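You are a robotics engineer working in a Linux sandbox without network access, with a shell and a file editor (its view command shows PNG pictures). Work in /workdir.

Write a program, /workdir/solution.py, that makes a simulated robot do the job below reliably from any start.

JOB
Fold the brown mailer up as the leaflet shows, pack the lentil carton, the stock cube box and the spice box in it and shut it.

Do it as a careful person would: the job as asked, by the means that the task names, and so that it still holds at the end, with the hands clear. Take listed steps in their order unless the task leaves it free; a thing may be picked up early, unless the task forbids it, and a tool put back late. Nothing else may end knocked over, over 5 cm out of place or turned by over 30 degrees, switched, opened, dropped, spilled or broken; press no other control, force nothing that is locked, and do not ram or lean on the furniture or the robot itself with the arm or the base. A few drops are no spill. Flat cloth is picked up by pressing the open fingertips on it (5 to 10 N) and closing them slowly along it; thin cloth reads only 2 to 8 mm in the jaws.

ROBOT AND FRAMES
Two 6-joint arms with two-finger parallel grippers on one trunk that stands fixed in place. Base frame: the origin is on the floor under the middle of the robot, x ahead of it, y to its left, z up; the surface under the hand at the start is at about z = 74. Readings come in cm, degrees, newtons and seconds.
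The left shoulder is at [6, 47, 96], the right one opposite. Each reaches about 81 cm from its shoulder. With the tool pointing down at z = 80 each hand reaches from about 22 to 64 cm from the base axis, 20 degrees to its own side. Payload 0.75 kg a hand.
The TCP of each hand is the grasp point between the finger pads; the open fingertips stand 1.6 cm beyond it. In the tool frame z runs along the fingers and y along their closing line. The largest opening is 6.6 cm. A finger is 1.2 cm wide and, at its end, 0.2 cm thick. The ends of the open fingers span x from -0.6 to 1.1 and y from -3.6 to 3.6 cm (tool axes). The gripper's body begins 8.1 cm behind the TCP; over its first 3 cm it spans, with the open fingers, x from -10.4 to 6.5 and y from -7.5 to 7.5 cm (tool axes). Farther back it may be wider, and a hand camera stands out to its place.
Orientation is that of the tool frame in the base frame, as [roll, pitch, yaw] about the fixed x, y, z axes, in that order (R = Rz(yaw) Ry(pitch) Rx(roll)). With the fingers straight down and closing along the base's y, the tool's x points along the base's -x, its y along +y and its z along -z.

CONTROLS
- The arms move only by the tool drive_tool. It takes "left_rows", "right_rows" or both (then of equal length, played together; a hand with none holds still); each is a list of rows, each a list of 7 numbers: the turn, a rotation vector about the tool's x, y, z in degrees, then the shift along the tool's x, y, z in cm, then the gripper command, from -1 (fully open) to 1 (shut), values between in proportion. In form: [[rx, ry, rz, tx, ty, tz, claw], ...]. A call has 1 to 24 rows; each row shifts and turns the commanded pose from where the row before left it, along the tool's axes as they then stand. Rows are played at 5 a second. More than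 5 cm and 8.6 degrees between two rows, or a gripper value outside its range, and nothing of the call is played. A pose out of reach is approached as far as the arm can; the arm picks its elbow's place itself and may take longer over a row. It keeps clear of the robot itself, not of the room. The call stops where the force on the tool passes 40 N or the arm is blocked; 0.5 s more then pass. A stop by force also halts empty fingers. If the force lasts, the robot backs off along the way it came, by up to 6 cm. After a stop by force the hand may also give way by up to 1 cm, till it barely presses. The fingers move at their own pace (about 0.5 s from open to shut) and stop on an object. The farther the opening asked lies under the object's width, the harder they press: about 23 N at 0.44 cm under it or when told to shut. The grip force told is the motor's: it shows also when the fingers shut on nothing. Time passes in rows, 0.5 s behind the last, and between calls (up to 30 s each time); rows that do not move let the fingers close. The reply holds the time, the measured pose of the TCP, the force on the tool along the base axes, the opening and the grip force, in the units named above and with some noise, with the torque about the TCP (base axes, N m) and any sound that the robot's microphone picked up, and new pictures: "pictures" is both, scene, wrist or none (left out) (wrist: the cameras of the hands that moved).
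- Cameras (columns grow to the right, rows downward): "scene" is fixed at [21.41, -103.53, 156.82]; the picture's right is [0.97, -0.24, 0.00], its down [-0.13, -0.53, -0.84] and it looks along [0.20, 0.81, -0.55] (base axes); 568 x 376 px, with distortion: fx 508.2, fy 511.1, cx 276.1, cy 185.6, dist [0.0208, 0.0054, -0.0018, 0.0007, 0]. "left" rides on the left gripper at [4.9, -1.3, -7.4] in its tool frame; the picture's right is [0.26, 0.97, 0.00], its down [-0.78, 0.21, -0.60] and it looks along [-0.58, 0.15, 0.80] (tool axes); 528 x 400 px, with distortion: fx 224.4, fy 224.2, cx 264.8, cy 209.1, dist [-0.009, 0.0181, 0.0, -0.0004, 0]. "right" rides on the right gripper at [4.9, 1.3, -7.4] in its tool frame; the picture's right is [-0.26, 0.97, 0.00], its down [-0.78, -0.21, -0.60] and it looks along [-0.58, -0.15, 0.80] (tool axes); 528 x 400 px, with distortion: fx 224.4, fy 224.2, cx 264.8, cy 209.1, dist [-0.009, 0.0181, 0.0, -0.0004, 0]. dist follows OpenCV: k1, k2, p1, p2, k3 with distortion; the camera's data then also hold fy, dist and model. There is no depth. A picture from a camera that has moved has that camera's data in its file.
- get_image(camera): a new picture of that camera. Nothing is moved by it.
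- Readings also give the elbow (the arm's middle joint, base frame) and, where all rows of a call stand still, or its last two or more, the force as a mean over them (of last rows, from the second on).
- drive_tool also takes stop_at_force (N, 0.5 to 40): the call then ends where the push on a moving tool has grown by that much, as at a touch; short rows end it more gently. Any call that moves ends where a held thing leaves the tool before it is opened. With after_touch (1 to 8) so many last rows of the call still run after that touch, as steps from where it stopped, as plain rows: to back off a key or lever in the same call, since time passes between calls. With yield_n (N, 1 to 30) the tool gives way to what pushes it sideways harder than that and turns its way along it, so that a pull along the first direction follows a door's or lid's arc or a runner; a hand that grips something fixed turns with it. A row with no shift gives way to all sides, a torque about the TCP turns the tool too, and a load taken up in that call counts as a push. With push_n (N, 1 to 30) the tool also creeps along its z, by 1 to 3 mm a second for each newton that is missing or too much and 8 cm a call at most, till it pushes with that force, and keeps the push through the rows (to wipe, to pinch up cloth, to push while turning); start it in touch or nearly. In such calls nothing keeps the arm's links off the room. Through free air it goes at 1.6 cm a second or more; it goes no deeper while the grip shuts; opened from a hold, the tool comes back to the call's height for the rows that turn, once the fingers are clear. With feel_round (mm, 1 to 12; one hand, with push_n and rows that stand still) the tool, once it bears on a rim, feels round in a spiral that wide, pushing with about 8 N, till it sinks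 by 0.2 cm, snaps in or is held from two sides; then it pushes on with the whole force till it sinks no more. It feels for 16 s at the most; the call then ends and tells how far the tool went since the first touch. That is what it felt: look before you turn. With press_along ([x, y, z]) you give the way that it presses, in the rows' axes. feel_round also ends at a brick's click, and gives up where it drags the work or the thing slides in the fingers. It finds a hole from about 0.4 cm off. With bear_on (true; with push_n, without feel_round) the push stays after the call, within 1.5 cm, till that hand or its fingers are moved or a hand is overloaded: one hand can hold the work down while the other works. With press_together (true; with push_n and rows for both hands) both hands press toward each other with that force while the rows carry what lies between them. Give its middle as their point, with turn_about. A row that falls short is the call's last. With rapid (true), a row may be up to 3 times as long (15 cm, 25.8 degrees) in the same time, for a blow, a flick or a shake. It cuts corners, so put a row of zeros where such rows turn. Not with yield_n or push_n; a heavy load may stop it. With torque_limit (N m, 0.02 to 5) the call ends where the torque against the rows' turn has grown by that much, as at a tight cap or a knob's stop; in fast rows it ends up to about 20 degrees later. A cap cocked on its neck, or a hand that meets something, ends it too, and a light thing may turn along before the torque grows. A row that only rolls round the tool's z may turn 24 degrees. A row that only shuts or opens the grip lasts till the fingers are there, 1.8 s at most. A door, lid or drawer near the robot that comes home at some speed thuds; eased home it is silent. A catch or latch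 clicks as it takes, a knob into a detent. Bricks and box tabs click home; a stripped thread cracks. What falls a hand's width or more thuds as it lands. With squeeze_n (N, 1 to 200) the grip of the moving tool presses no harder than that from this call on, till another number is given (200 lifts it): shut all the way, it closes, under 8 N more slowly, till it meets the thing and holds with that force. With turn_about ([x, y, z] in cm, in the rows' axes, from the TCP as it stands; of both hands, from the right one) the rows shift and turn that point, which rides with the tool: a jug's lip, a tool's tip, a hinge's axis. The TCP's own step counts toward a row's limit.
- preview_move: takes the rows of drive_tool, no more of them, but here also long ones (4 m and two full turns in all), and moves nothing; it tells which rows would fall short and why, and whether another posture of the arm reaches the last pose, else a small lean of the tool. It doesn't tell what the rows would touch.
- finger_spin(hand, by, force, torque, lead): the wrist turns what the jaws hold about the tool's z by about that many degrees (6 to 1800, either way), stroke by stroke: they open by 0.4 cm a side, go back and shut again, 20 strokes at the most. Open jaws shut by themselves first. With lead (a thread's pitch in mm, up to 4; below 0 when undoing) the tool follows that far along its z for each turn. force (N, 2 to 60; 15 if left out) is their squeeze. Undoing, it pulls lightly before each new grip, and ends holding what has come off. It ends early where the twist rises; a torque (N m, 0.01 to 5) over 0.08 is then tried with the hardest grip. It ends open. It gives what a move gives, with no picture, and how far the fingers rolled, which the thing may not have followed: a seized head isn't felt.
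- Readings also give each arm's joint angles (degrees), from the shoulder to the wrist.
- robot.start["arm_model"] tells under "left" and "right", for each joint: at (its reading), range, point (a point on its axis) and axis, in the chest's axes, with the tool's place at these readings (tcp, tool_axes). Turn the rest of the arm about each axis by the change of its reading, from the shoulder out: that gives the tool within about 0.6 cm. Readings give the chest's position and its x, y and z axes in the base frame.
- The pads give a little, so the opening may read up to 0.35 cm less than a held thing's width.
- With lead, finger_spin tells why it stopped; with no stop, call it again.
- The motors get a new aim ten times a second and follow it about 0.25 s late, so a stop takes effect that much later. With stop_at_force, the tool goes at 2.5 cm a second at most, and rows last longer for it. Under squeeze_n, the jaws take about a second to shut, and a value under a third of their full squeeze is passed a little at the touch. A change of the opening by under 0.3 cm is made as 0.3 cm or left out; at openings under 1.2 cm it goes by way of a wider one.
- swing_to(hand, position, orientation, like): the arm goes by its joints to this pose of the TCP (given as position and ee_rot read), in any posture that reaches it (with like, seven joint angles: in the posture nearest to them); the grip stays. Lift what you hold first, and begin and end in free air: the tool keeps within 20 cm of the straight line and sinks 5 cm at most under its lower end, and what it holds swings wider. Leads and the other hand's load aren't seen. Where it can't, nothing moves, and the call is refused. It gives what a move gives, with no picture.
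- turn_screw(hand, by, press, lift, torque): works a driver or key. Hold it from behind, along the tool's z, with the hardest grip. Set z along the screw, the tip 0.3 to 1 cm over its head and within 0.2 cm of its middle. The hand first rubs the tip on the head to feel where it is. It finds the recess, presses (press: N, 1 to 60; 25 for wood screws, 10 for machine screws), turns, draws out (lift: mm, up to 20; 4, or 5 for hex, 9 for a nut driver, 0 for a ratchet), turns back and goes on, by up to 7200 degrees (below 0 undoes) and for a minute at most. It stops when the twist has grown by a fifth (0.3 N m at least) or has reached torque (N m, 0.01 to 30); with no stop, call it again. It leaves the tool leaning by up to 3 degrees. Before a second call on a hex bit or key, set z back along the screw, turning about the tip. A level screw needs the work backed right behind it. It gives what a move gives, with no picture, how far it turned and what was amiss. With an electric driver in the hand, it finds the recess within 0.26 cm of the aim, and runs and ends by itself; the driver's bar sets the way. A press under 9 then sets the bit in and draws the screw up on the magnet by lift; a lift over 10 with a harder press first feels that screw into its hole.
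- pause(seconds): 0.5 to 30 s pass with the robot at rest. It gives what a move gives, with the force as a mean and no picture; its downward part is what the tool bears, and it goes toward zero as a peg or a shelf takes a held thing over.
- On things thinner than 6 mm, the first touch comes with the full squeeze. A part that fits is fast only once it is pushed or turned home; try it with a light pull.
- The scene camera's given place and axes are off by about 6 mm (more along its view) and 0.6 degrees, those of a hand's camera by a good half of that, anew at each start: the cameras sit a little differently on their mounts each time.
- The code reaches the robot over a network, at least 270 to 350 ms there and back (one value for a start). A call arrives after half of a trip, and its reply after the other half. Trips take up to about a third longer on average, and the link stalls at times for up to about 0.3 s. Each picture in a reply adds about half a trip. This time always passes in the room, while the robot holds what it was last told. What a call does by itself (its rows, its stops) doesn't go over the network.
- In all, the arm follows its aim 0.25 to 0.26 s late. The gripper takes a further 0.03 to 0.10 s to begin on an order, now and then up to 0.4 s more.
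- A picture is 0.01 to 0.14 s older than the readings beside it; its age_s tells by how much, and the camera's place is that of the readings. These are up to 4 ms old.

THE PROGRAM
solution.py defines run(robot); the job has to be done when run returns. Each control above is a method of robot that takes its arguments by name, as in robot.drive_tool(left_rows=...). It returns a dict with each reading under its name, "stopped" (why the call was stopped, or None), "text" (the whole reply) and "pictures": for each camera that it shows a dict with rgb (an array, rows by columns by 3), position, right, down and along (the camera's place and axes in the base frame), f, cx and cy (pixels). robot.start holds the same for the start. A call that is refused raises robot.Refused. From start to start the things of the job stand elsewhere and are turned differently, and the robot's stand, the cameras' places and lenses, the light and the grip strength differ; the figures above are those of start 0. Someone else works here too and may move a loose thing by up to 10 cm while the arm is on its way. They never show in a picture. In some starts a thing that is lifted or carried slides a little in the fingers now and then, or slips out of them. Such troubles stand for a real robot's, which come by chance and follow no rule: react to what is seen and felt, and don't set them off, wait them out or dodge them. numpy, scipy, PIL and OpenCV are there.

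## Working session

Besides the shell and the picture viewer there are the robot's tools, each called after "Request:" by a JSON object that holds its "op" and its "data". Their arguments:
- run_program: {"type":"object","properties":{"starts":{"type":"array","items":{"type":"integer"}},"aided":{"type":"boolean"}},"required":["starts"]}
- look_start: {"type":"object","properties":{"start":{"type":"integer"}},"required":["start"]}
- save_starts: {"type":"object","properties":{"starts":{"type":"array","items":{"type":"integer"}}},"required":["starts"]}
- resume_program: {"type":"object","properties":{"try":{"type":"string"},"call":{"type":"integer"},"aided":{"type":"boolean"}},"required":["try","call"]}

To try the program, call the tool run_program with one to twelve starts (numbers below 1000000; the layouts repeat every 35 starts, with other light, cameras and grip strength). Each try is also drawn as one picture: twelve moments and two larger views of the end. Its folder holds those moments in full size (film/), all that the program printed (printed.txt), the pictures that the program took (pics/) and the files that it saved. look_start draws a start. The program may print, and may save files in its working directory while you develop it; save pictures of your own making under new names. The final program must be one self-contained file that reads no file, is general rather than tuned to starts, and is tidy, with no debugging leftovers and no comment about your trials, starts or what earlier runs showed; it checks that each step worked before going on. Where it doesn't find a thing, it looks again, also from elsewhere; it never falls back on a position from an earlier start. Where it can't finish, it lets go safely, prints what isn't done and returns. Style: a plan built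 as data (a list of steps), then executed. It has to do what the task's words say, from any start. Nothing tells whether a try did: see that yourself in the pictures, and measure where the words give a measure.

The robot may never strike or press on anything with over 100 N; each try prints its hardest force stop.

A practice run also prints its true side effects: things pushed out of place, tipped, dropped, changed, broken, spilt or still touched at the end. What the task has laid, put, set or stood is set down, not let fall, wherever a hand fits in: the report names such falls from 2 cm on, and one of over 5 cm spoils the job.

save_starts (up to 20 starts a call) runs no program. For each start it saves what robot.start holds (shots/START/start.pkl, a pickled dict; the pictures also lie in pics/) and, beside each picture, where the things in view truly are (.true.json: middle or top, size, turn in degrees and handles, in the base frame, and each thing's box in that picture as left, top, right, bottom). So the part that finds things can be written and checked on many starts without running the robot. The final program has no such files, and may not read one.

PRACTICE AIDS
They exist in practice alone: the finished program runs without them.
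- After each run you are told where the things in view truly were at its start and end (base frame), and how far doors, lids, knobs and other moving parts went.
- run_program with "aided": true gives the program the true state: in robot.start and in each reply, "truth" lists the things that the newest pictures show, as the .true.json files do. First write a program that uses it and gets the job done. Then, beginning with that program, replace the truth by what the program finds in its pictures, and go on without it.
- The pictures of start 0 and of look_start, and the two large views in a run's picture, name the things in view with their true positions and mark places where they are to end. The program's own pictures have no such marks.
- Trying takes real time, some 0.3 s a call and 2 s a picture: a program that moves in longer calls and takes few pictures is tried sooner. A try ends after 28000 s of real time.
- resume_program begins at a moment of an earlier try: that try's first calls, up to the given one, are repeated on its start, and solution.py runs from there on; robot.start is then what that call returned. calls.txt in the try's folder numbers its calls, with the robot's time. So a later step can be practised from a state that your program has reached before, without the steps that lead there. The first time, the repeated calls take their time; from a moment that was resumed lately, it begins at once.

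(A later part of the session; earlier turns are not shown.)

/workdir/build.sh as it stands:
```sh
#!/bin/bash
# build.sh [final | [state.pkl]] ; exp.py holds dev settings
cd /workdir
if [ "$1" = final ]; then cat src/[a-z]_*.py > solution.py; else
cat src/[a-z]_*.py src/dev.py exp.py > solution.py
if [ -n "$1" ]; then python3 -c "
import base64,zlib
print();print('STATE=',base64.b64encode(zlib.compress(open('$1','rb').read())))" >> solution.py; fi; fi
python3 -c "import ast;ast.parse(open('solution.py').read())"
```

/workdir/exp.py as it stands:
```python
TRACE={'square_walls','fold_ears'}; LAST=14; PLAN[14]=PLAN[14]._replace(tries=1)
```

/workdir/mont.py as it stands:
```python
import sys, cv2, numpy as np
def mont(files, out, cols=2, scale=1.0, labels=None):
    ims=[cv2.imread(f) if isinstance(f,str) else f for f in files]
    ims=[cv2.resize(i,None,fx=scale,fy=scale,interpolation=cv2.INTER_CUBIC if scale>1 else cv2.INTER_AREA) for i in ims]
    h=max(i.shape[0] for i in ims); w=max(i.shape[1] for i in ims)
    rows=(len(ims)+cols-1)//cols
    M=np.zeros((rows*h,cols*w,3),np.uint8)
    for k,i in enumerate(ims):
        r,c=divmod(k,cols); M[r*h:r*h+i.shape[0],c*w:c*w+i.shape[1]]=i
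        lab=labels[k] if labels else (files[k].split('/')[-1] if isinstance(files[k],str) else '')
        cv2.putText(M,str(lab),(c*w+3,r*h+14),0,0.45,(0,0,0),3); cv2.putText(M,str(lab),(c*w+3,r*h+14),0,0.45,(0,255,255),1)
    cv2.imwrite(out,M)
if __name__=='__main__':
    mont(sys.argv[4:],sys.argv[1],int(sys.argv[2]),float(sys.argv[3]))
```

```bash
cd /workdir && cat view.py; ls runs | tail -15; cat runs/054*/dev.txt | cut -c1-330; cat runs/055*/dev.txt | cut -c1-330
```

```text
# view.py run [tagprefix[:cam]...] : montage of logged pictures; -o draws the estimated model
import sys,pickle,glob,numpy as np,cv2
from mont import mont
from dry import *
args=[a for a in sys.argv[1:] if a[0]!='-']
d=sorted(glob.glob('runs/*'))[-1] if args[0]=='last' else glob.glob(f'runs/{int(args[0]):03d}_*')[0]
L=pickle.load(open(d+'/log.pkl','rb')); sel=args[1:]; ims=[];labs=[]
def match(s,l):
    if s[0]=='#': a,_,b=s[1:].partition('-'); return int(a)<=l['n']<=int(b or a)
    t,_,c=s.partition(':'); return (l['tag']==t or not t.isdigit() and l['tag'].startswith(t)) and l['cam'].startswith(c)
L=[l for l in L if not sel or any(match(s,l) for s in sel)]
W=420 if len(L)>4 else 640
if len(L)>12: W=320
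for l in L:
    rgb=cv2.imdecode(l['data']['rgb'],1); pic=Picture({**l['data'],'rgb':rgb},Frame(*l['frame'])); im=np.ascontiguousarray(rgb[...,::-1]); o=np.zeros(2); S=W/528
    box=Frame(*l['result'][:2]) if 'result' in l else Frame(*l['box']) if l['box'] else on_table(35,0,0)
    if l['cam']=='scene' and '-f' not in sys.argv:
        r=int(pic.focal[0]*26/np.linalg.norm(pic.frame.p-box.p)); c=pic.project(box.out((2,0,7))).astype(int); o=np.maximum(c-(r,int(r*0.757)),0); im=im[o[1]:o[1]+int(2*r*0.757),o[0]:o[0]+2*r]; S=W/(2*r)
    im=cv2.resize(im,None,fx=S,fy=S,interpolation=cv2.INTER_CUBIC); im=(255*(im/255.)**0.75).astype(np.uint8)
    if '-o' in sys.argv:
        for rim in np.split(pic.project(mailer_rims(box,l['result'][2] if 'result' in l else l['angles'])),RIM_ENDS): cv2.polylines(im,[((rim-o+0.5)*S).astype(np.int32)],True,(255,0,0),1)
    can=np.zeros((int(W*0.757),W,3),np.uint8); h,w=min(im.shape[0],can.shape[0]),min(im.shape[1],W); can[:h,:w]=im[:h,:w]
    ims.append(can); labs.append(f"{l['tag']}:{l['cam'][0]} #{l['n']}")
mont(ims,'v/a.png',1290//W,1.0,labs); print(d,len(ims))
041_start14
042_start14
043_start14
044_start14
045_start14
046_start14
047_start14
048_start14
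049_start14
050_start14
051_start14
052_start14
053_start14
054_start14
055_start14
0 find the blank #0
  look [31.6 -4.9] 1.2 q[0.9] gauge [0.8 0.1] 0.1 [1 2 2 1 1 1 2 1 3 2 3 1 1] err [-0.  0.] -0.0
1 set the lentil carton aside #28
  lenti s [48.5 31.2] -17 s0.65 err [ 0.2 -0. ] 1
  lenti l [48.5 31.4] -17 s0.71 err [0.2 0.1] 1
  lenti l [48.4 31.4] -18 s0.72 err [0.1 0. ] 0
  lenti s [50.4 36.5] 8 s0.63 err [ 0.  -0.1] 0
2 set the stock cube box aside #49
  stock s [54. 23.] -11 s0.66 err [-0.   0.3] -0
  stock l [53.9 22.6] -11 s0.70 err [-0.1 -0. ] -1
  stock l [54.1 22.8] -11 s0.70 err [0.1 0.1] 0
  stock s [55.8 28.2] 7 s0.72 err [0.1 0.1] -1
3 set the spice box aside #66
  spice s [ 53.  -25.3] 11 s0.71 err [0.2 0.1] -1
  spice r [ 53.1 -25.3] 13 s0.74 err [0.3 0.1] 1
  spice r [ 53.1 -25.3] 13 s0.74 err [0.3 0.1] 1
  spice s [ 58.3 -22.6] -4 s0.71 err [0.1 0.1] -3
4 slide the blank between the hands #84
  look [32.5 -0.5] 6.4 q[0.88] err [-0.1 -0.1] 0.1
  look [33.2  0.3] 9.6 q[0.89] err [-0.1 -0. ] 0.4
  look [33.6  0.7] 11.2 q[0.9] err [-0.  -0.1] 0.1
5 lift the right side's edge #118
  look [33.5  1.1] 12.3 q[0.89] err [-0.1 -0.1] 0.1 Ri=15/16
6 lift the right front ear #132
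  look [33.3  1.7] 13.5 q[0.92] err [-0.1 -0. ] 0.1 Rfe=16/18
7 lift the left side's edge #146
  look [33.4  1.1] 12.5 q[0.89] err [-0.1 -0. ] 0.3 Li=16/15
8 lift the left back ear #161
  look [33.6  0.5] 11.9 q[0.87] err [-0.  0.] -0.2 Lbe=16/17
9 raise the back wall #176
  look [33.6  0.3] 13.3 q[0.8] err [-0.1 -0. ] -0.0 B=73 lid=-0 Lbe=-3/-1 Rbe=-7
10 slide the blank outward #199
  look [40.6  3.3] 3.4 q[0.75] err [-0.  0.] -0.1
  look [41.6  3.8] 3.0 q[0.74] err [-0.1 -0. ] -0.0
11 raise the front wall #226
  look [41.5  3.9] 3.0 q[0.67] err [-0.  0.] -0.0 F=77 Lfe=-7/-8 Rfe=-2/-1
12 fold the right ears in #247
  look [41.5  3.8] 3.0 q[0.72] err [-0.1 -0.2] -0.0 Rfe=58/75 Rbe=73/76
  look [41.5  3.8] 3.0 q[0.73] err [-0.  -0.2] -0.0 Rfe=61/82 Rbe=73/76
  look [41.6  3.7] 3.2 q[0.72] err [-0.1 -0.2] 0.1 Rfe=70/87 Rbe=72/76
13 fold the left ears in #293
  look [41.6  3.8] 3.2 q[0.74] err [-0.1 -0.2] 0.2 Lfe=77/79 Lbe=74/77 Rfe=69/87 Rbe=71/76
14 push the walls upright #310
  look [41.7  3.8] 2.8 q[0.71] err [-0.  -0.1] -0.2 F=77 B=59 Rfe=69/87
  look [41.7  3.8] 2.7 q[0.72] err [-0.1 -0.1] 0.4 F=77 B=58 Rfe=68/87
  look [41.7  3.8] 2.7 q[0.73] err [-0.1 -0.1] 0.4 F=77 B=58 Rfe=68/87 Rbe=71/76
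FAILED at 14 push the walls upright: it does not look right
12 fold the right ears in #247
   [fold1344] [ 0.3 -0.1] -1.1 t0 | l [-1.6  4.1  1.1] e[-0.1  0.1 -0. ] w3.58 F[ 2. -1.  2.]
   [fold1344] [ 0.5 -0.3] -0.7 t0 | l [-1.5  4.   0.5] e[ 0.  -0.   0.1] w3.58 F[ 2. -2. 16.]
   [fold1353] [ 0.5 -0.3] -0.7 t0 B=62 Rbe=157 | l [-1.5  4.   0.5] e[-0.   0.   0.1] w3.58 F[-1.  2. 15.] r [ 5.6 -5.7  3.1] e[-0.1 -0.  -0. ] w0.0 F[-4. -6.  4.]
   [fold1355] [ 0.4 -0.3] -0.7 t0 B=62 Rbe=83 | l [-1.5  4.   0.5] e[-0.   0.   0.1] w3.58 F[-2.  2. 15.] r [  3.  -17.    8.8] e[-0.  -0.  -0.2] w0.0 F[ 7.  3. -4.]
   [fold1353] [ 0.4 -0.3] -0.7 t0 F=67 B=62 Rfe=160 Rbe=83 | l [-1.5  4.   0.5] e[-0.   0.   0.1] w3.58 F[-1.  1. 15.] r [-4.8 -5.9  3. ] e[ 0.3 -0.1  0. ] w0.0 F[-4. -5.  3.]
   [fold1355] [ 0.4 -0.3] -0.7 t0 F=67 B=62 Rfe=85 Rbe=83 | l [-1.5  4.   0.5] e[-0.  -0.   0.1] w3.58 F[-0. -0. 15.] r [ -2.9 -16.9   9. ] e[ 0.1  0.1 -0. ] w0.0 F[-0.  1. -5.]
   [fold1357] [ 0.4 -0.3] -0.7 t0 F=67 B=62 Rfe=85 Rbe=83 | l [-1.5  4.   0.5] e[-0.  -0.   0.1] w3.58 F[-1.  1. 14.] r [  0.1 -21.   11.9] e[ 0.1 -0.  -0.1] w0.0 F[ 1.  1. -5.]
   [fold1358] [ 0.4 -0.2] -0.7 t0 Rbe=83 |
  look [41.9  3.6] 2.2 q[0.72] err [-0.1 -0.2] -0.2 Rfe=65/85 Rbe=80/83
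13 fold the left ears in #272
   [fold1344] [0.1 0.2] 0.2 t0 Rfe=85 Rbe=83 | r [-1.5 -4.   1.1] e[ 0. -0. -0.] w3.58 F[ 0.  0. -6.]
   [fold1344] [0.1 0.2] 0.2 t0 Rfe=85 Rbe=83 | r [-1.2 -3.9  0.5] e[0.3 0.1 0.1] w3.58 F[ 4.  4. 15.]
   [fold1353] [0.1 0.2] 0.2 t0 Lbe=162 Rfe=85 Rbe=83 | l [5.8 5.7 3. ] e[-0.1 -0.  -0.2] w0.0 F[-6.  5.  3.] r [-1.2 -3.9  0.6] e[0.3 0.1 0.1] w3.58 F[ 4.  3. 13.]
   [fold1355] [0.1 0.2] 0.2 t0 Lbe=86 Rfe=85 Rbe=83 | l [ 3.1 17.   8.9] e[ 0.1  0.  -0.1] w0.0 F[ 7. -2. -3.] r [-1.2 -3.9  0.6] e[0.3 0.1 0.1] w3.58 F[ 2.  2. 14.]
   [fold1353] [0.1 0.2] -0.3 t0 Lfe=164 Lbe=86 Rfe=85 Rbe=83 | l [-5.5  5.9  3.1] e[0.2 0.2 0. ] w0.0 F[-5.  4.  3.] r [-1.3 -3.9  0.6] e[0.2 0.1 0.1] w3.58 F[ 2.  1. 14.]
   [fold1355] [0.1 0.2] -0.3 t0 Lfe=87 Lbe=86 Rfe=85 Rbe=83 | l [-3.1 17.   9. ] e[-0.1 -0.  -0. ] w0.0 F[-2. -0. -5.] r [-1.3 -3.9  0.6] e[0.2 0.1 0.1] w3.58 F[ 2.  1. 13.]
   [fold1357] [0.1 0.2] -0.2 t0 Lfe=87 Lbe=86 Rfe=85 Rbe=83 | l [-0.1 21.1 11.9] e[-0.1  0.1 -0.1] w0.0 F[-0. -1. -4.] r [-1.3 -3.9  0.6] e[0.2 0.1 0.1] w3.58 F[ 2.  1. 13.]
   [fold1358] [0.1 0.2] -0.2 t0 Lfe=87 Lbe=86 Rfe=85 Rbe=83 |
  look [41.9  3.6] 2.3 q[0.74] err [-0.1 -0.1] 0.4 Lfe=83/87 Lbe=82/86 Rfe=65/85
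14 push the walls upright #299
   [squa1364] [0.1 0.1] -0.4 t0 Lfe=87 Lbe=86 Rfe=85 Rbe=83 | r [-1.9 -4.5  1.1] e[-0.1 -0.  -0. ] w0.0 F[0. 1. 2.]
   [squa1364] [0.2 0.3] -0.4 t0 Lfe=87 Lbe=86 Rfe=85 Rbe=83 | r [-1.9 -4.5  0.4] e[-0.1  0.  -0. ] w0.0 F[ 4.  3. 16.]
   [squa1366] [0.2 0.3] -0.4 t0 F=78 Lfe=87 Rfe=85 Rbe=83 | l [-9.  15.9 10. ] e[ 0.  -0.1  0. ] w0.0 F[ 5. -4. -5.] r [-1.9 -4.5  0.4] e[-0.1  0.  -0. ] w0.0 F[ 2.  1. 16.]
   [squa1370] [0.3 0.2] -1.1 t0 F=78 Lfe=87 Lbe=86 Rfe=85 Rbe=83 | r [-1.9 -4.5  0.4] e[-0.1  0.  -0. ] w0.0 F[-4. -5. 18.]
   [squa1372] [0.3 0.2] -1.1 t0 Lfe=87 Lbe=86 Rfe=85 Rbe=83 |
  look [42.1  3.7] 1.5 q[0.71] err [-0.1 -0.1] 0.3 F=77 B=59 Rfe=65/85
FAILED at 14 push the walls upright: it does not look right
```

```bash
cd /workdir && ls -la old | tail -40; ls runs/043*/ runs/044*/ | head -40; cat lib_exp.py | head -150
```

```text
total 32
drwxr-xr-x 3 agent agent  4096 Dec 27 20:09 .
drwxr-xr-x 9 agent agent  4096 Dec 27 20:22 ..
-rw-r--r-- 1 agent agent  5645 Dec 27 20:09 dry.py
-rw-r--r-- 1 agent agent 12212 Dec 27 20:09 lib_exp.py
drwxr-xr-x 2 agent agent  4096 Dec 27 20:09 src_v0
runs/043_start14/:
calls.txt
film
film.png
log.pkl
pics
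printed.txt
solution.py
state_ears.pkl

runs/044_start14/:
calls.txt
film
film.png
log.pkl
pics
printed.txt
solution.py
state_side1.pkl
state_upright.pkl
def hold(cell,hand,p,H=(90,20,0),force=14,w=6.6):
    go(cell,**{hand:[at(cell,hand,(*p,5),H,w),at(cell,hand,(*p,1.1),H)]},settle=0.15)
    go(cell,**{hand:[at(cell,hand,(*p,0.45),H,pace=0.3),at(cell,hand,(*p,0.45),H,push=(0,0,-force))]})
def drag(cell,target,force=3,x=0,w=6.6):
    H=(90,20,0)
    g=lambda *zs,**k:{h:[at(cell,h,(x,-12,z),H,w,**k) for z in zs] for h in HANDS}
    go(cell,**g(7,4)); go(cell,**g(1.0),settle=0.15)
    go(cell,**g(0.45,pace=0.3))
    stay=g(0.45,0.45,0.45,0.45); cell.box=target; end=g(0.45,0.45,0.45,pace=0.8)
    go(cell,**{h:stay[h]+end[h] for h in HANDS},push_n=force); where(cell,'dragged')
    go(cell,**g(4))
    for h in HANDS: cell.swing(h,at(cell,h,(x,-14,8),(90,10,0)).tip)
def nail(cell,hand,edge,heading,roll,W=6.2,rock=42,squeeze=7.5,press=24,side=2):
    d=rot_z(heading)@vec(1,0,0); edge=vec(*edge,0); up=vec(0,0,1); a=cell.arms[hand]
    A=lambda lean:(heading,lean,roll)
    f=1 if posture(*A(0))[:,1]@d<0 else -1
    rear=lambda s,z,lean,**k:at(cell,hand,edge+s*d+z*up,A(lean),W,finger=f,**k)
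    front=lambda s,z,lean,o=W,**k:at(cell,hand,edge+(s+W)*d+z*up,A(lean),o,finger=-f,w=W,**k)
    height=lambda g:a.tip.out([0,-g*SIDE[hand]*a.width/2,0])[2]-TABLE
    m=lambda *g,**k:go(cell,**{hand:list(g)},**k)
    m(rear(-0.9,6,2),rear(-0.9,1,1)); m(front(-0.9,0.9,0),settle=0.15)
    m(front(-0.9,0.3,0,pace=0.3),front(-0.9,0.3,0,push=-9*up)); zf=height(-f)
    m(front(-0.9,zf+0.2,0,pace=0.3),rear(-0.9,zf-0.1,5,pace=0.3),rear(-0.9,zf-0.3,5,push=-9*up)); zr=height(f)
    tilt=np.clip(np.degrees((zf-zr)/W)+0.4,0.5,5)
    m(rear(-0.9,zr+0.05,tilt+1.5,push=-up),rear(0.2,zr+0.05,tilt+1.5,pace=0.25,push=-up))
    P=side*d-press*up; z=zf+0.08
    m(front(0.2,z,tilt,pace=0.2,push=-up),front(0.2,z,tilt,push=-press*up),front(0.2,z,tilt,push=P))
    m(front(0.2,z,tilt,o=0,push=P),squeeze_n=squeeze); out=f'zf {zf:.2f} zr {zr:.2f} tilt {tilt:.1f} | {height(f):.2f} {height(-f):.2f} w {a.width}'
    if a.width>W-0.7 or DRY:
        m(front(0.2,z,-4,o=0,pace=2,push=P),front(0.2,z+0.1,-rock,o=0,pace=2,push=P-3*up))
    if a.width<W-0.7: print('  nail',out,a.width,a.force)
    t=cell.planned_tip(hand); w=min(6.6,a.width+0.6)
    m(Goal(t,w),Goal(Frame(t.p+0.5*up,t.R),w,0.5),squeeze_n=200)
    m(Goal(Frame(t.p+1.5*up-0.6*cell.box.R@sided(hand,d,np.eye(3)).p,t.R),6.6,0.5),front(-0.5,7,0,o=6.6)); show(cell,'off',('scene',hand))
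DRY=False
def fold(g,**a):
    g.angles={k.replace('_',' '):v for k,v in a.items()}; return g
def swing(cell,hand,wall,top=160,skew0=28,K=0.5,dwell=0):
    other='right' if hand=='left' else 'left'
    sg=1 if wall=='back' else -1; ear=f'right {wall} ear'; u=3.0
    grip=lambda skew:Frame((sg*(5.9+u),-10.4,0.15),tool_axes((-sg*sind(skew),cosd(skew),0),(-sg,0,0)))
    alpha=lambda t:np.interp(t,(0,10,85,100,160),(50,50,0,-3,-42))
    def pose(t): return panel_frames({wall:t,ear:alpha(t)})[ear]@grip(np.interp(t,(10,60),(skew0,28)))
    def force(t,peak):
        M=max(0,K*(t-max(0,0.55*(peak-12)))); F=M/3.6
        A=np.interp(t,(0,20,70,90,120,160),(0,4,6,10,12,4))
        return F*vec(-sg*sind(t),0,cosd(t))-A*vec(sg*cosd(t),0,sind(t))
    def G(t,peak=None,W=0,**k): p=pose(t); return fold(at(cell,hand,p.p,p.R,W,push=force(t,peak or t),**k),**{wall:t,f'{hand} {wall} ear':alpha(t)})
    R=pose(0).R; f=1 if R[2,1]<0 else -1
    E=lambda y,z,W=4,**k:at(cell,hand,(sg*(5.9+u),y,z),R,W,finger=f,**k)
    m=lambda *g,**k:go(cell,**{hand:list(g)},**k)
    m(at(cell,hand,(0,-26,16),(60,0,0))); 
    cell.swing(hand,at(cell,hand,(sg*6,-21,14),R).tip,-1)
    m(E(-16.6,6),E(-16.6,1.5)); m(E(-16,0.8,pace=0.4),settle=0.15); show(cell,'pre',(hand,),False)
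    m(E(-11,0.8,pace=0.7))
    m(E(-10.8,0.9,3,pace=0.1),E(-10.6,0.9,2,pace=0.1),E(-10.4,0.9,1,pace=0.1),G(0,W=1,pace=0.3),settle=0.2); m(G(0),squeeze_n=200); show(cell,'in',(hand,),False)
    last=0
    for th in (45,98):
        if m(*[G(t,pace=1.2) for t in np.linspace(last,th,6)[1:]]): return
        last=th
    a=cell.arms[other]; t=cell.planned_tip(other)
    go(cell,**{other:[Goal(t),Goal(Frame(t.p+(0,0,2),t.R)),at(cell,other,(-2-sg,-7,7),(80,25,0)),at(cell,other,(-4,-24,11),(90,15,0))]})
    for th in (98,130,top):
        if th>last and m(*[G(t,pace=1.2) for t in np.linspace(last,th,6)[1:]]): return
        last=th
    show(cell,'top',('scene',),False)
    if dwell and not DRY: cell.take(cell.robot.pause(seconds=dwell)); show(cell,'top',('scene',),False)
    m(*[G(t,top,pace=1.5) for t in np.linspace(last,85,8)[1:]])
    p=pose(85); g=at(cell,hand,p.p,p.R,0); m(g); m(Goal(g.tip,3)); m(Goal(g.tip.nudged([0,0,-9,0,0,0]),3)); show(cell,'rel',('scene',hand))
    cell.angles.update({wall:80,f'{hand} {wall} ear':0})
    m(Goal(Frame(cell.planned_tip(hand).p+(0,4*SIDE[hand],4),cell.planned_tip(hand).R))); cell.swing(hand,at(cell,hand,(-2,-20,14),(90,10,0)).tip)
def lift_off(cell,hand,*then):
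    t=cell.planned_tip(hand)
    return go(cell,**{hand:[Goal(t),Goal(Frame(t.p+(0,0,1.5),t.R)),*then]})
OTHER={'left':'right','right':'left'}
def ear_in(cell,hand,wall,top=140,dwell=2,u=2.6,r=4.0):
    sg=1 if wall=='back' else -1; ear=f'right {wall} ear'; W=cell.angles[wall]
    head=lambda a:np.interp(a,(0,90,140,170),(100,88,72,64) if sg>0 else (85,90,102,114))
    def G(a,off=0.3,r=r,**k):
        p=panel_frames({wall:W,ear:a})[ear].out((sg*(5.9+u),-9.5-r,-off))
        return fold(at(cell,hand,p,(head(a),54,0),0,**k),**{f'{hand} {wall} ear':a})
    m=lambda *g,**k:go(cell,**{hand:list(g)},**k)
    a0=cell.angles.get(f'{hand} {wall} ear',-10)
    g=G(a0,1.6 if a0<40 else 3,r+3*(a0<40)); m(Goal(Frame(g.tip.p+(0,0,6),g.tip.R),0),g,G(a0,1.3),*[G(a,pace=1.0) for a in np.linspace(a0,top,9)])
    if dwell and not DRY: cell.take(cell.robot.pause(seconds=dwell)); show(cell,'ear',('scene',hand),False)
    m(*[G(a,pace=1.5) for a in np.linspace(top,60,5)[1:]],fold(G(55,1.5),**{f'{hand} {wall} ear':70}),at(cell,hand,(sg*3,-17,9),(90,45,0)))
    show(cell,'eared',('scene',hand))
def roll(cell,hand,x=-3.3,stops=(),press=8):
    o=OTHER[hand]; m=lambda *g,**k:go(cell,**{hand:list(g)},**k)
    def S(t):
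        say(cell)
        if not DRY and t in stops: where(cell,t,(hand,)); show(cell,t,('scene',hand),False)
    R=posture(90,55,90); f=np.sign(-R[2,1])
    def spot(b,t,i,r,off=0.1): return panel_frames({'right outer':b,'right top':t,'right inner':i})['right inner'].out((0,-16.32-r,-off))
    def tag(g,b,t,i): return fold(g,**{f'{hand} outer':b,f'{hand} top':t,f'{hand} inner':i})
    A=lambda y,z,**k:at(cell,hand,(0,y,z),R,5,finger=f,**k)
    Q=lambda b,t,i,**k:tag(A(*spot(b,t,i,3.6)[1:],**k),b,t,i)
    U=lambda y,z,w,lam=55,**k:at(cell,hand,(x,y,z),rot_y(-np.interp(lam,(28,48),(13,0)))@posture(90,lam,90),w,finger=-f,**k)
    m(A(-23.5,7),A(-23.5,1.8)); m(A(-23,0.75,pace=0.4),settle=0.15)
    m(A(-20.0,0.75,pace=0.6)); S('under')
    m(*[Q(*a,pace=1) for a in ((10,12,12),(22,12,12),(40,12,12),(64,16,16))]); S('lift')
    m(Q(40,11,11),tag(A(-22,5.5),30,1,16),A(-23,7)); S('rest')
    m(U(-23,6.5,0),tag(U(-19,6.0,0),30,1,16),tag(U(-14.5,7,0,pace=1),55,1,16),tag(U(-11.5,7.6,0,pace=0.8),76,2,18),tag(U(-10.6,7.8,1.5,pace=0.8),84,2,18)); S('half')
    m(tag(U(-9.4,7.9,2.5,pace=0.5),90,5,25),tag(U(-8.4,7.6,3.0,pace=0.5),90,15,45),tag(U(-7.9,6.6,3.7,pace=0.4),90,30,60),tag(U(-7.9,5.6,3.7,pace=0.3,push=(0,0,-press)),90,90,30)); S('held')
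    def V(y,z,lam,a,**k): return tag(U(y,z,(y+10.0)/cosd(lam),lam,**k),90,80,a-80)
    m(V(-7.9,5.6,55,120),*[V(y,z,lam,a,pace=1) for y,z,lam,a in ((-7.5,5.2,48,122),(-7.0,4.8,40,123),(-6.5,4.4,30,125),(-6.0,3.9,20,127),(-5.7,3.3,10,130),(-5.6,2.7,0,134))]); S('over')
    m(*[V(y,z,0,a,pace=1) for y,z,a in ((-5.8,2.1,140),(-6.1,1.5,146),(-6.5,1.1,153),(-6.9,1.0,157),(-7.3,1.0,161),(-7.7,1.2,165),(-8.1,1.4,169),(-8.5,1.7,173),(-8.9,2.0,178))]); S('near')
    t=cell.planned_tip(hand); m(Goal(t,0),squeeze_n=12); S('shut')
    low=Frame(t.p-(0,0,0.7),t.R); m(Goal(low,0,0.15,(0,0,-15))); S('slid')
    m(Goal(low,0)); m(Goal(low,1.5),squeeze_n=200); S('o1')
def say(cell): pass
def side(lam): return posture(90,lam,np.interp(lam,(22,30,37,45,50),(-90,-75,-55,-25,0)))

def seat(cell,x=-2.0,F=18):
    m=lambda *g,**k:go(cell,**{h:[f(h) for f in g] for h in HANDS},**k)
    P=lambda y,z,**k:(lambda h:at(cell,h,(x,y,z),(90,35,0),0,**k))
    m(lambda h:Goal(Frame(cell.planned_tip(h).p+(0,0,6.5),cell.planned_tip(h).R)),lambda h:at(cell,h,(-3.5,-16,9),(90,35,90)),P(-14,9),P(-8.5,7.2),P(-8.5,5.7,pace=0.3),P(-8.5,5.7,push=(0,0,-F))); say(cell)
    if not DRY: where(cell,'seat'); show(cell,'seat',('scene',*HANDS),False)
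    m(P(-8.5,5.7),P(-8.5,7.2,pace=0.4),P(-13,10)); say(cell); show(cell,'seated',('scene',*HANDS))
def wing_in(cell,hand,top=170,s=4.4,r=3.4,l0=2,M=11):
    head=lambda a:np.interp(a,(0,90,140,170),(105,88,72,62))
    def G(a,off=0.3,r=r,load=1,**k):
        F=load*M/r; l=l0+F*cosd(a)*s/2.4
        fr=panel_frames({'back':90,'lid':l,'right wing':a})['right wing']
        return fold(at(cell,hand,fr.out((11.7+s,-8.72-r,-off)),(head(a),54,0),0,push=F*fr.R[:,2],**k),lid=l,**{f'{hand} wing':max(a,0)})
    m=lambda *g,**k:go(cell,**{hand:list(g)},**k)
    m(at(cell,hand,(4,-21,13),(100,54,0),0),G(0,2.2,r+4,0),G(0,2.0,load=0),G(0,load=0,pace=1),*[G(a,pace=1.0) for a in np.linspace(12,60,4)]); show(cell,'w60',('scene',),False); where(cell)
    m(*[G(a,pace=1.0) for a in np.linspace(60,top,7)])
    if not DRY: cell.take(cell.robot.pause(seconds=1)); show(cell,'wing',('scene',hand),False); where(cell)
    m(*[G(a,load=max(0,(a-95)/(top-95)),pace=1.5) for a in np.linspace(top,80,5)[1:]],fold(G(70,1.5,load=0),**{f'{hand} wing':90}),at(cell,hand,(0,-18,12),(90,45,0)))
    show(cell,'winged',('scene',hand))
def flap_in(cell,hand,top=116,skew=63,cam=1):
    grip=Frame((23.18+3.0,-4.6,0.15),tool_axes((-cosd(skew),sind(skew),0),(cam*sind(skew),cam*cosd(skew),0)))
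    def G(l,g,w=0,back=0,**k):
        p=panel_frames(dict(back=89,lid=l,flap=g))['flap']@grip.nudged([0,0,-back,0,0,0])
        return fold(at(cell,hand,p.p,p.R,w,**k),lid=l,flap=g)
    m=lambda *g,**k:go(cell,**{hand:list(g)},**k)
    cell.swing(hand,G(0,0,back=8).tip); m(G(0,0,5,back=8),G(0,0,5)); show(cell,'pre',('scene',hand),False); m(G(0,0)); P=(1.2,0,0)
    m(*[G(min(g/3,3),g,push=P,pace=1.5) for g in np.linspace(0,top,9)[1:]]); show(cell,'flap',('scene',hand),False)
    m(*[G(2,g,pace=1.5) for g in np.linspace(top,62,5)[1:]]); m(G(2,62,3)); m(G(2,62,3,back=6)); show(cell,'flapped',('scene',hand))
def shut(cell,hand,y=-1.0,lam=58,l0=2,g0=60):
    def G(l,g,a=3,b=3,gap=0,off=0,P=None,**k):
        fr=panel_frames(dict(back=90,lid=l,flap=g))
        p,q=fr['flap'].out((23.18+a,y,-0.15-off)),fr['lid'].out((23.18-b,y,-0.15-gap)); d=q-p
        R=rot_y(-np.degrees(np.arctan2(d[2],d[0])))@posture(90,lam,180)
        es,en=fr['lid'].R[:,0],fr['lid'].R[:,2]
        push=np.zeros(3) if P is None else -P[0]*es+P[1]*en
        return fold(at(cell,hand,(p+q)/2+0.5*R[:,0],R,min(6.6,np.linalg.norm(d)),push=push,**k),lid=l,flap=g)
    m=lambda *g,**k:go(cell,**{hand:list(g)},**k)
    def S(t): show(cell,t,('scene',hand),False); where(cell,t,(hand,))
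```

```bash
cd /workdir && tail -40 runs/043*/solution.py | cut -c1-260; echo ------; cat runs/043*/printed.txt | cut -c1-260; echo; echo -----; tail -32 runs/044*/solution.py | cut -c1-260; cat runs/044*/printed.txt | cut -c1-260
```

```text
    def S(t):
        if not DRY and t in stops: where(cell,t); show(cell,t,('scene',hand),False)
    R=posture(90,55,90); f=np.sign(-R[2,1])
    A=lambda y,z,**k:at(cell,hand,(0,y,z),R,5,finger=f,**k)
    def Q(b,f,r=3.6,**k):
        P=panel_frames({'right outer':b,'right top':f/2,'right inner':f/2})['right inner'].out((0,-16.32-r,-0.1))
        return fold(A(P[1],P[2],**k),**{f'{hand} outer':b,f'{hand} top':f/2,f'{hand} inner':f/2})
    m(A(-23.5,7),A(-23.5,1.8)); m(A(-23,0.75,pace=0.4),settle=0.15)
    m(A(-20.0,0.75,pace=0.6)); S('under')
    m(*[Q(*a,pace=1) for a in ((10,24),(22,24),(40,24),(64,32))]); S('lift')
    m(Q(40,22),fold(A(-22,5.5),**{f'{hand} outer':30,f'{hand} top':1,f'{hand} inner':16}),A(-23,7)); S('rest')
    g=G(30,17,48,0); out=cell.box.R@vec(0,SIDE[hand]*3.5,0)
    m(Goal(Frame(g.tip.p+out,g.tip.R),0)); m(*[G(*a,pace=0.8) for a in ((30,17,48,0),(50,22,47,0),(64,27,45,0),(76,38,42,1.5))]); S('half')
    m(G(84,55,37,4.5,pace=0.8),G(86,75,30,6.6,pace=0.8)); S('up')
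    fs=np.r_[np.linspace(80,150,14),np.linspace(154,178,7)]; I=np.interp
    m(*[G(I(f,(80,150,178),(87,88,90)),f,I(f,(75,95,115,140,178),(30,22,14,7,0)),r=I(f,(95,140),(4.4,4)),pace=3) for f in fs]); say(cell); S('near')
    m(Goal(cell.planned_tip(hand),0),squeeze_n=200); say(cell); S('shut')
import sys

def say(cell):
    if DRY: return
    t=cell.reply['text']
    for key in ('sound','click','heard'):
        i=t.lower().find(key)
        if i>=0: print('   SOUND',t[max(0,i-40):i+120].replace('\n',' ')); break
def experiment(cell):
    L=lambda *a,**k:at(cell,'left',*a,**k); R=lambda *a,**k:at(cell,'right',*a,**k)
    cell.angles.update(back=78,front=80)
    for hand in ('right','left'):
        o=OTHER[hand]
        go(cell,**{o:[at(cell,o,(-1,-8,11),(90,15,0))],hand:[at(cell,hand,(0,-21,12),(90,45,0))]})
        hold(cell,o,(-1.5,-4),(90,20,0),w=3.6,force=14)
        for wall in ('back','front'): ear_in(cell,hand,wall,top=166)
        lift_off(cell,o,at(cell,o,(-1,-6,9),(90,15,0)),at(cell,o,(-1,-20,12),(90,15,0)))
    show(cell,'all',('scene','left','right'))
    checkpoint(cell,'ears')
    if not DRY:
        go(cell,left=[Goal(cell.planned_tip('left'))]); print(cell.reply['text']); print(cell.robot.preview_move(left_rows=[[0,0,0,0,0,0,0]]))

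STATE= b'eJzFenk8lN/fPlnKnhayFEJEZIuEzrFkjaLQhiSMrFkSKhKyi8ZWfZIQlUhRKM5tX0phbEWyZstWUVp4xozq+3zLx/yef37n9eKes1xzv8/7XHNd554zfrSxmyWpSEWv8yxeNJzW0tXRDU965WBt444Pp1F1dSTXcZZOx/E4mnBaV2s3YgeHk4eji5ekhZWzq7Wko4eDu52lq6ulFz6c2cLV2srZyc3d1cPKHX8ZH05HGokPX+50nDzkMl6
------
[ear] [40.8, 3.7, 74.1] 2.2 F=84 B=73 Lfe=-6 Lbe=-4 Rbe=161
[eared] [40.8, 3.6, 74.1] 2.2 F=84 B=73 Lfe=-6 Lbe=-4 Rfe=-2 Rbe=92 Ri=14
[ear] [40.8, 3.6, 74.1] 2.2 F=74 B=73 Lbe=-4 Rfe=156 Rbe=92 Ri=14
[eared] [40.9, 3.6, 74.1] 2.2 F=74 B=73 Lbe=-4 Rfe=90 Rbe=92 Ri=14
[ear] [40.9, 3.8, 74.1] 1.8 F=74 B=73 Lbe=161 Rfe=90 Rbe=92 Ri=14
[eared] [40.9, 3.8, 74.1] 1.8 F=74 B=73 Lbe=92 Li=14 Rfe=90 Rbe=92 Ri=14
[ear] [40.9, 3.8, 74.1] 1.8 F=75 B=73 Lfe=160 Lbe=92 Li=14 Rfe=90 Rbe=92 Ri=14
[eared] [40.9, 3.8, 74.1] 1.8 F=75 B=73 Lfe=92 Lbe=92 Li=14 Rfe=90 Rbe=92 Ri=14
[all] [41.0, 3.8, 74.1] 1.8 Lfe=92 Lbe=92 Li=14 Rfe=90 Rbe=92 Ri=14
== checkpoint ears: call 265
time_s: 501.3
left_position: [38.26, 21.53, 84.99]
left_ee_rot: [-178.0, 47.7, 94.9]
left_wrist_force: [0.3, -1.2, -3.8]
left_mean force: [0.31, -0.52, -3.97]
left_moment: [0.08, -0.06, 0.09]
left_width: 0.0
left_gripper_force: 25.0
left_joint angles: [18.7, 19.1, 0.0, 124.0, 74.2, 45.8, -126.7]
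left_elbow: [20.6, 42.09, 122.4]
right_position: [40.64, -17.01, 87.41]
right_ee_rot: [176.9, 14.0, -88.1]
right_wrist_force: [5.9, 4.8, -1.5]
right_mean force: [6.29, 4.65, -1.91]
right_moment: [-0.14, 0.06, 0.07]
right_width: 3.58
right_gripper_force: 0.1
right_joint angles: [35.1, 23.7, 0.0, 94.9, 15.9, 57.4, -65.3]
right_elbow: [20.31, -36.89, 121.09]
left joints allow a turn about the tool's z of: [50.0, -300.0]
chest position: [0.01, -0.0, 96.01]
chest axes: [[1.0, 0.0, 0.0], [0.0, 1.0, 0.0], [0.0, 0.0, 1.0]]
{'stopped': None, 'text': 'every row is in reach', 'every row is in reach': '', 'truth': [{'name': 'brown mailer', 'centre': [41.0, 3.8, 74.1], 'size': [19.6, 11.8, 0.3], 'yaw': -88.0, 'tilt': 0, 'foot_top_z': [74.0, 74.3]}, {'name': 'lentil carton', 'centre':

-----
    m(Goal(Frame(g.tip.p+out,g.tip.R),0)); m(*[G(*a,pace=0.8) for a in ((30,17,48,0),(50,22,47,0),(64,27,45,0),(76,38,42,1.5))]); S('half')
    m(G(84,55,37,4.5,pace=0.8),G(86,75,30,6.6,pace=0.8)); S('up')
    fs=np.r_[np.linspace(80,150,14),np.linspace(154,178,7)]; I=np.interp
    m(*[G(I(f,(80,150,178),(87,88,90)),f,I(f,(75,95,115,140,178),(30,22,14,7,0)),r=I(f,(95,140),(4.4,4)),pace=3) for f in fs]); say(cell); S('near')
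    m(Goal(cell.planned_tip(hand),0),squeeze_n=200); say(cell); S('shut')
import sys

def say(cell):
    if DRY: return
    t=cell.reply['text']
    for key in ('sound','click','heard'):
        i=t.lower().find(key)
        if i>=0: print('   SOUND',t[max(0,i-40):i+120].replace('\n',' ')); break
def experiment(cell):
    L=lambda *a,**k:at(cell,'left',*a,**k); R=lambda *a,**k:at(cell,'right',*a,**k)
    cell.angles.update(back=76,front=76)
    go(cell,right=[R((-1,-8,11),side(15))],left=[L((-9,-16,12),(90,40,0),0)])
    hold(cell,'right',(-1.8,-4.5),side(18),w=0,force=16)
    H=(75,45,0)
    go(cell,left=[L((-10,-8,8),H),L((-9,-7.5,4.5),H),L((-5.9,-7.5,4.5),H,pace=0.5)]); show(cell,'F',sync=False)
    go(cell,left=[L((-8,-7.5,4.5),H,pace=0.3),L((-9,-16,10),H)])
    H=(100,50,0)
    go(cell,left=[L((12,-19,11),H),L((12,-11.5,11),H),L((5.6,-11.5,11),H,pace=0.5)]); show(cell,'B',sync=False)
    go(cell,left=[L((9.5,-11.5,11),H,pace=0.3),L((10,-19,11),H),L((-1,-22,12),(90,45,90))]); show(cell,'B0',('scene','left'))
    checkpoint(cell,'upright')
    roll(cell,'left',stops=('half','up','near','shut'))
    t=cell.planned_tip('left')
    go(cell,left=[Goal(t,2)]); say(cell); show(cell,'o2',('scene','left'))
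    go(cell,left=[Goal(t,4)]); say(cell); show(cell,'o4',('scene','left'))
    checkpoint(cell,'side1')

STATE= b'eJzFWnk8lN/bJkthkBYUhRApkjWJcyzZKQqpEBpG9kGoRLJkLRpb9U2FqERaaXHGHlH2lMLYl2wVLYp3zCi/37dk3vef93w+lueccz1zP/e5nuu6nzlPIGM8VoqO0gxZ6P0J4lGMNngXTwLlP2esvRchikEN70I9xtm4HiLgGKIY8VhP8gC3q7eLu5+UtZ0bHivl4u3s5WiDx9v4EaIw1nisnZurpxfe286LcI4QxUSZSYha7HqIOuUcQZ8
[F] [41.0, 3.8, 74.1] 1.8 F=92 B=73 Lfe=92 Lbe=92 Li=14 Rfe=90 Rbe=92
[B] [41.0, 3.8, 74.1] 1.8 F=86 B=92 lid=4 Lfe=92 Lbe=92 Lw=5 Rfe=90 Rbe=92
[B0] [41.0, 3.8, 74.1] 1.8 F=86 B=87 lid=2 Li=14 Lw=2 Rfe=90 Rbe=92 Ri=14
== checkpoint upright: call 281
   half l [-2.1 10.2 10.2] e[0.2 0.  0.1] w2.5 F[-5.  3.  1.] | r [-1.7 -4.6  0.4] e[ 0.1 -0.1 -0. ] w0.0 F[ 0. -1. 16.] 
[half] [41.0, 3.8, 74.1] 1.8 F=86 B=87 Lfe=92 Lbe=92 Lo=81 Lt=6 Li=23 Lw=2 Rfe=90 Rbe=92
   up l [-1.4  8.5  7. ] e[0.7 0.  0.4] w6.59 F[-3.  4.  3.] | r [-1.7 -4.6  0.4] e[ 0.1 -0.1 -0. ] w0.0 F[-0. -1. 16.] 
[up] [41.0, 3.8, 74.1] 1.8 F=86 B=87 Lfe=92 Lbe=92 Lo=90 Lt=16 Li=49 Lw=2 Rfe=90 Rbe=92
   near l [-0.9  9.1  2.5] e[ 0.3 -0.2  0.6] w1.57 F[-8.  8.  9.] | r [-1.7 -4.6  0.4] e[ 0.1 -0.1 -0.1] w0.0 F[ 0. -1. 15.] 
[near] [41.0, 3.8, 74.1] 1.8 F=86 B=87 Lfe=90 Lbe=90 Lo=90 Lt=39 Li=129 Lw=1 Rfe=90 Rbe=92
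   shut l [-0.8  9.4  2.4] e[0.4 0.1 0.4] w0.9 F[-4.  7.  9.] | r [-1.7 -4.6  0.4] e[ 0.1 -0.1 -0.1] w0.0 F[ 0. -2. 16.] 
[shut] [41.0, 3.8, 74.1] 1.8 F=86 B=88 Lfe=90 Lbe=90 Lo=90 Lt=57 Li=122 Lw=1 Rfe=90 Rbe=92
[o2] [41.0, 3.8, 74.1] 1.8 F=86 B=88 Lfe=90 Lbe=90 Lo=90 Lt=46 Li=119 Rfe=90 Rbe=92
[o4] [41.0, 3.8, 74.1] 1.8 F=86 B=87 Lfe=89 Lbe=89 Lo=88 Lt=41 Li=112 Rfe=90 Rbe=92
== checkpoint side1: call 305
```

```bash
cd /workdir && grep -H -E "^\[(top|rel)\]" runs/*/printed.txt | cut -c1-200; grep -H -E "swing\(cell,'(left|right)'" runs/0[2-4]*/solution.py | cut -c1-220
```

```text
runs/010_start0/printed.txt:[rel] box [34.6, -5.2, 74.1] -4 t0 Lo=26 Lt=4 Li=23
runs/010_start0/printed.txt:[rel] box [34.6, -5.2, 74.1] -4 t0 Lo=32 Lt=1 Li=17
runs/010_start0/printed.txt:[rel] box [34.6, -5.2, 74.1] -4 t0 Lo=48 Lt=1 Li=17
runs/010_start0/printed.txt:[rel] box [34.6, -5.2, 74.1] -4 t0 Lo=67 Lt=1 Li=17
runs/017_start14/printed.txt:[rel] [31.8, 0.6, 74.2] 15.1 B=51 Lw=1 Rfe=1
runs/018_start14/printed.txt:[rel] [33.5, 0.1, 74.1] 13.9 Lbe=-3 Lt=1 Rbe=-7
runs/019_start14/printed.txt:[rel] [33.0, 1.6, 74.1] 11.0 Lfe=1 Lbe=-5 Li=18 Rbe=-10 Ri=17
runs/026_start14/printed.txt:[rel] [34.1, 0.7, 74.2] 12.4 Lfe=1 Lbe=-3 Lt=1 Li=14 Rbe=-8 Ri=14
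runs/027_start14/printed.txt:[top] [33.9, 1.3, 74.2] 11.4 B=147 Lbe=-37 Lt=1 Li=14 Ri=14
runs/027_start14/printed.txt:[top] [33.3, 1.4, 74.7] 9.1 t4 B=151 Lfe=3 Lbe=-43 Lo=4 Lt=1 Li=14 Ri=14
runs/027_start14/printed.txt:[rel] [34.3, 0.9, 74.2] 13.2 Lfe=1 Lbe=-11 Li=14 Ri=14
runs/028_start14/printed.txt:[top] [34.0, 1.2, 74.2] 11.7 t1 B=146 Lbe=-36 Lt=1 Li=14 Ri=14
runs/028_start14/printed.txt:[top] [33.5, 1.3, 74.4] 9.8 t1 B=149 Lbe=-38 Lo=1 Lt=1 Li=14 Ri=14
runs/028_start14/printed.txt:[rel] [34.3, 0.8, 74.1] 12.1 Lfe=1 Lbe=-9 Lt=1 Li=14 Ri=14
runs/029_start14/printed.txt:[top] [33.3, 1.9, 74.3] 12.8 t1 B=146 Lbe=-37 Li=14 Ri=14
runs/029_start14/printed.txt:[top] [32.8, 2.1, 74.4] 11.0 t1 B=149 Lfe=1 Lbe=-39 Lo=2 Li=14 Ri=14
runs/029_start14/printed.txt:[rel] [32.4, 2.0, 74.1] 8.0 Lfe=1 Lbe=-5 Li=14 Rfe=19 Rbe=-14 Ri=14
runs/031_start14/printed.txt:[top] [41.2, 1.6, 74.2] 2.2 F=148 B=75 Lfe=-24 Li=14 Rfe=-36 Rbe=-14 Ri=14 Rw=-1
runs/031_start14/printed.txt:[top] [41.3, 1.6, 74.3] 1.8 t1 F=150 B=73 Lfe=-34 Li=14 Rfe=-38 Rbe=-14 Ro=2 Ri=14 Rw=-1
runs/031_start14/printed.txt:[rel] [40.1, 1.8, 74.1] 5.1 Lfe=-15 Lbe=-5 Li=13 Rfe=-7 Rbe=-10 Ri=14
runs/040_start14/printed.txt:[top] [30.7, 2.1, 74.2] -2.2 B=144 Lfe=1 Lbe=-32 Li=14 Rbe=-14 Ri=14
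runs/040_start14/printed.txt:[top] [30.4, 2.2, 74.2] -4.0 B=146 Lfe=1 Lbe=-32 Li=14 Rbe=-24 Ri=14
runs/040_start14/printed.txt:[rel] [33.3, 1.3, 74.1] 12.1 Lfe=1 Lbe=-3 Li=14 Rfe=19 Ri=14
runs/040_start14/printed.txt:[top] [44.2, 2.7, 74.2] -12.1 F=143 B=79 Lfe=-12 Li=14 Rfe=-32 Rbe=-11 Ri=14
runs/040_start14/printed.txt:[top] [44.2, 2.8, 74.2] -12.1 F=144 B=79 Lfe=-17 Li=14 Rfe=-32 Rbe=-11 Ri=14
runs/040_start14/printed.txt:[rel] [40.8, 3.7, 74.2] 2.2 Lfe=-6 Lbe=-4 Li=14 Rfe=-3 Rbe=-11 Ri=14
runs/022_start14/solution.py:    swing(cell,'left','back'); cell.angles={'back':79,'front':15,'left inner':18,'right inner':18}
runs/025_start14/solution.py:    swing(cell,'left','back'); cell.angles={'back':79,'front':15,'left inner':18,'right inner':18}
runs/026_start14/solution.py:    swing(cell,'left','back'); cell.angles={'back':79,'front':15,'left inner':18,'right inner':18}
runs/027_start14/solution.py:    swing(cell,'left','back',dwell=8)
runs/027_start14/solution.py:    swing(cell,'right','front',dwell=3)
runs/028_start14/solution.py:    swing(cell,'left','back',top=156,dwell=3); checkpoint(cell,'back0')
runs/028_start14/solution.py:    swing(cell,'right','front',top=156,dwell=3)
runs/029_start14/solution.py:    swing(cell,'left','back',top=156,dwell=3)
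runs/029_start14/solution.py:    swing(cell,'right','front',top=156,dwell=3)
runs/030_start14/solution.py:    try: swing(cell,'right','front',top=156,dwell=3)
runs/031_start14/solution.py:    try: swing(cell,'right','front',top=156,skew0=5,dwell=3)
runs/040_start14/solution.py:    swing(cell,'left','back',top=158,dwell=25); show(cell,'b',('scene','right'))
runs/040_start14/solution.py:    swing(cell,'right','front',top=158,skew0=5,dwell=25); show(cell,'f',('scene','right'))
```

```bash
cd /workdir && echo "TRACE={'raise_wall'}; LAST=9" > exp.py && ./build.sh runs/054_start14/state_9.pkl && head -3 runs/054_start14/calls.txt
```

```text
1 0.2 s get_image
2 0.7 s get_image
3 1.1 s get_image
```

Request:
{"op": "resume_program", "data": {"try": "054_start14", "call": 176, "aided": true}}

```text
start 14: the program ran to its end; ended at 347 s after 33 calls; force stops 0; side effects: none; picture: runs/056_start14/film.png
truly, at the start (base frame, cm): brown mailer middle [30.8, -5.0, 74.1], turned -89.0 degrees; lentil carton middle [47.6, 31.2, 74.9], turned -108.0 degrees; brown mailer inside top [31.2, -5.0, 74.3], turned -89.0 degrees; stock cube box middle [53.2, 22.5, 74.9], turned -101.0 degrees; spice box middle [52.0, -25.6, 74.9], turned -78.0 degrees; brown mailer left inner wall middle [30.5, 14.2, 74.1], turned to 0.0 degrees (shut 90.0, open 0.0); brown mailer left wall top middle [30.5, 11.0, 74.1], turned to 0.0 degrees (shut 90.0, open 0.0); brown mailer back wall middle [39.6, -4.8, 74.1], turned to -0.0 degrees (shut 90.0, open 0.0); brown mailer right outer wall middle [31.1, -17.7, 74.1], turned to -0.0 degrees (shut 90.0, open 0.0); brown mailer left outer wall middle [30.6, 7.8, 74.1], turned to -0.0 degrees (shut 90.0, open 0.0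); brown mailer right back ear middle [39.7, -16.9, 74.1], turned to 0.0 degrees (shut 90.0, open 0.0); brown mailer left back ear middle [39.3, 7.3, 74.1], turned to 0.0 degrees (shut 90.0, open 0.0); brown mailer right wall top middle [31.1, -21.0, 74.1], turned to 0.0 degrees (shut 90.0, open 0.0); brown mailer front wall middle [22.1, -5.1, 74.1], turned to 0.0 degrees (shut 90.0, open 0.0); brown mailer right front ear middle [22.4, -17.2, 74.1], turned to -0.0 degrees (shut 90.0, open 0.0); brown mailer left front ear middle [21.9, 7.0, 74.1], turned to -0.0 degrees (shut 90.0, open 0.0)
truly, at the end (base frame, cm): brown mailer middle [32.8, 0.3, 74.2], turned -77.0 degrees; lentil carton middle [49.6, 36.4, 74.9], turned -82.0 degrees; brown mailer inside top [33.2, 0.4, 74.3], turned -77.0 degrees; stock cube box middle [54.9, 27.9, 74.9], turned -82.0 degrees; spice box middle [57.4, -22.9, 74.9], turned -91.0 degrees; brown mailer left inner wall middle [28.6, 18.9, 75.1], turned to 15.1 degrees (shut 90.0, open 0.0); brown mailer left lid wing middle [39.0, 12.8, 85.5], turned to 0.4 degrees (shut 90.0, open 0.0); brown mailer right front ear middle [27.0, -13.3, 75.0], turned to 18.4 degrees (shut 90.0, open 0.0); brown mailer left wall top middle [29.3, 15.9, 74.2], turned to 1.0 degrees (shut 90.0, open 0.0); brown mailer left outer wall middle [30.0, 12.7, 74.2], turned to 0.8 degrees (shut 90.0, open 0.0); brown mailer left back ear middle [36.6, 13.6, 76.8], turned to -1.7 degrees (shut 90.0, open 0.0); brown mailer right inner wall middle [37.0, -18.3, 75.0], turned to 15.5 degrees (shut 90.0, open 0.0); brown mailer right wall top middle [36.3, -15.3, 74.2], turned to 0.7 degrees (shut 90.0, open 0.0); brown mailer left front ear middle [21.7,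 10.2, 74.2], turned to 1.3 degrees (shut 90.0, open 0.0); brown mailer right outer wall middle [35.6, -12.1, 74.2], turned to -0.0 degrees (shut 90.0, open 0.0); eight-sided hub middle [26.0, -38.5, 77.9], turned -90.0 degrees
truly, parts that move: brown mailer left inner wall turns from 90 (shut) to 0 (open) degrees: 0 at the start, 0 to 38.2 on the way, 15.1 at the end; brown mailer left wall top turns from 90 (shut) to 0 (open) degrees: 0 at the start, -0.1 to 8.1 on the way, 1 at the end; brown mailer back wall turns from 90 (shut) to 0 (open) degrees: -0 at the start, -0 to 145.8 on the way, 75.9 at the end; brown mailer right outer wall turns from 90 (shut) to 0 (open) degrees: -0 at the start, -0.2 to 0.1 on the way, -0 at the end; brown mailer left outer wall turns from 90 (shut) to 0 (open) degrees: -0 at the start, -0.2 to 2.1 on the way, 0.8 at the end; brown mailer right back ear turns from 90 (shut) to 0 (open) degrees: 0 at the start, 0 to 0.3 on the way, 0.3 at the end; brown mailer left back ear turns from 90 (shut) to 0 (open) degrees: 0 at the start, -36.5 to 49.3 on the way, -1.7 at the end; brown mailer right wall top turns from 90 (shut) to 0 (open) degrees: 0 at the start, -0.2 to 7.3 on the way, 0.7 at the end
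done
```

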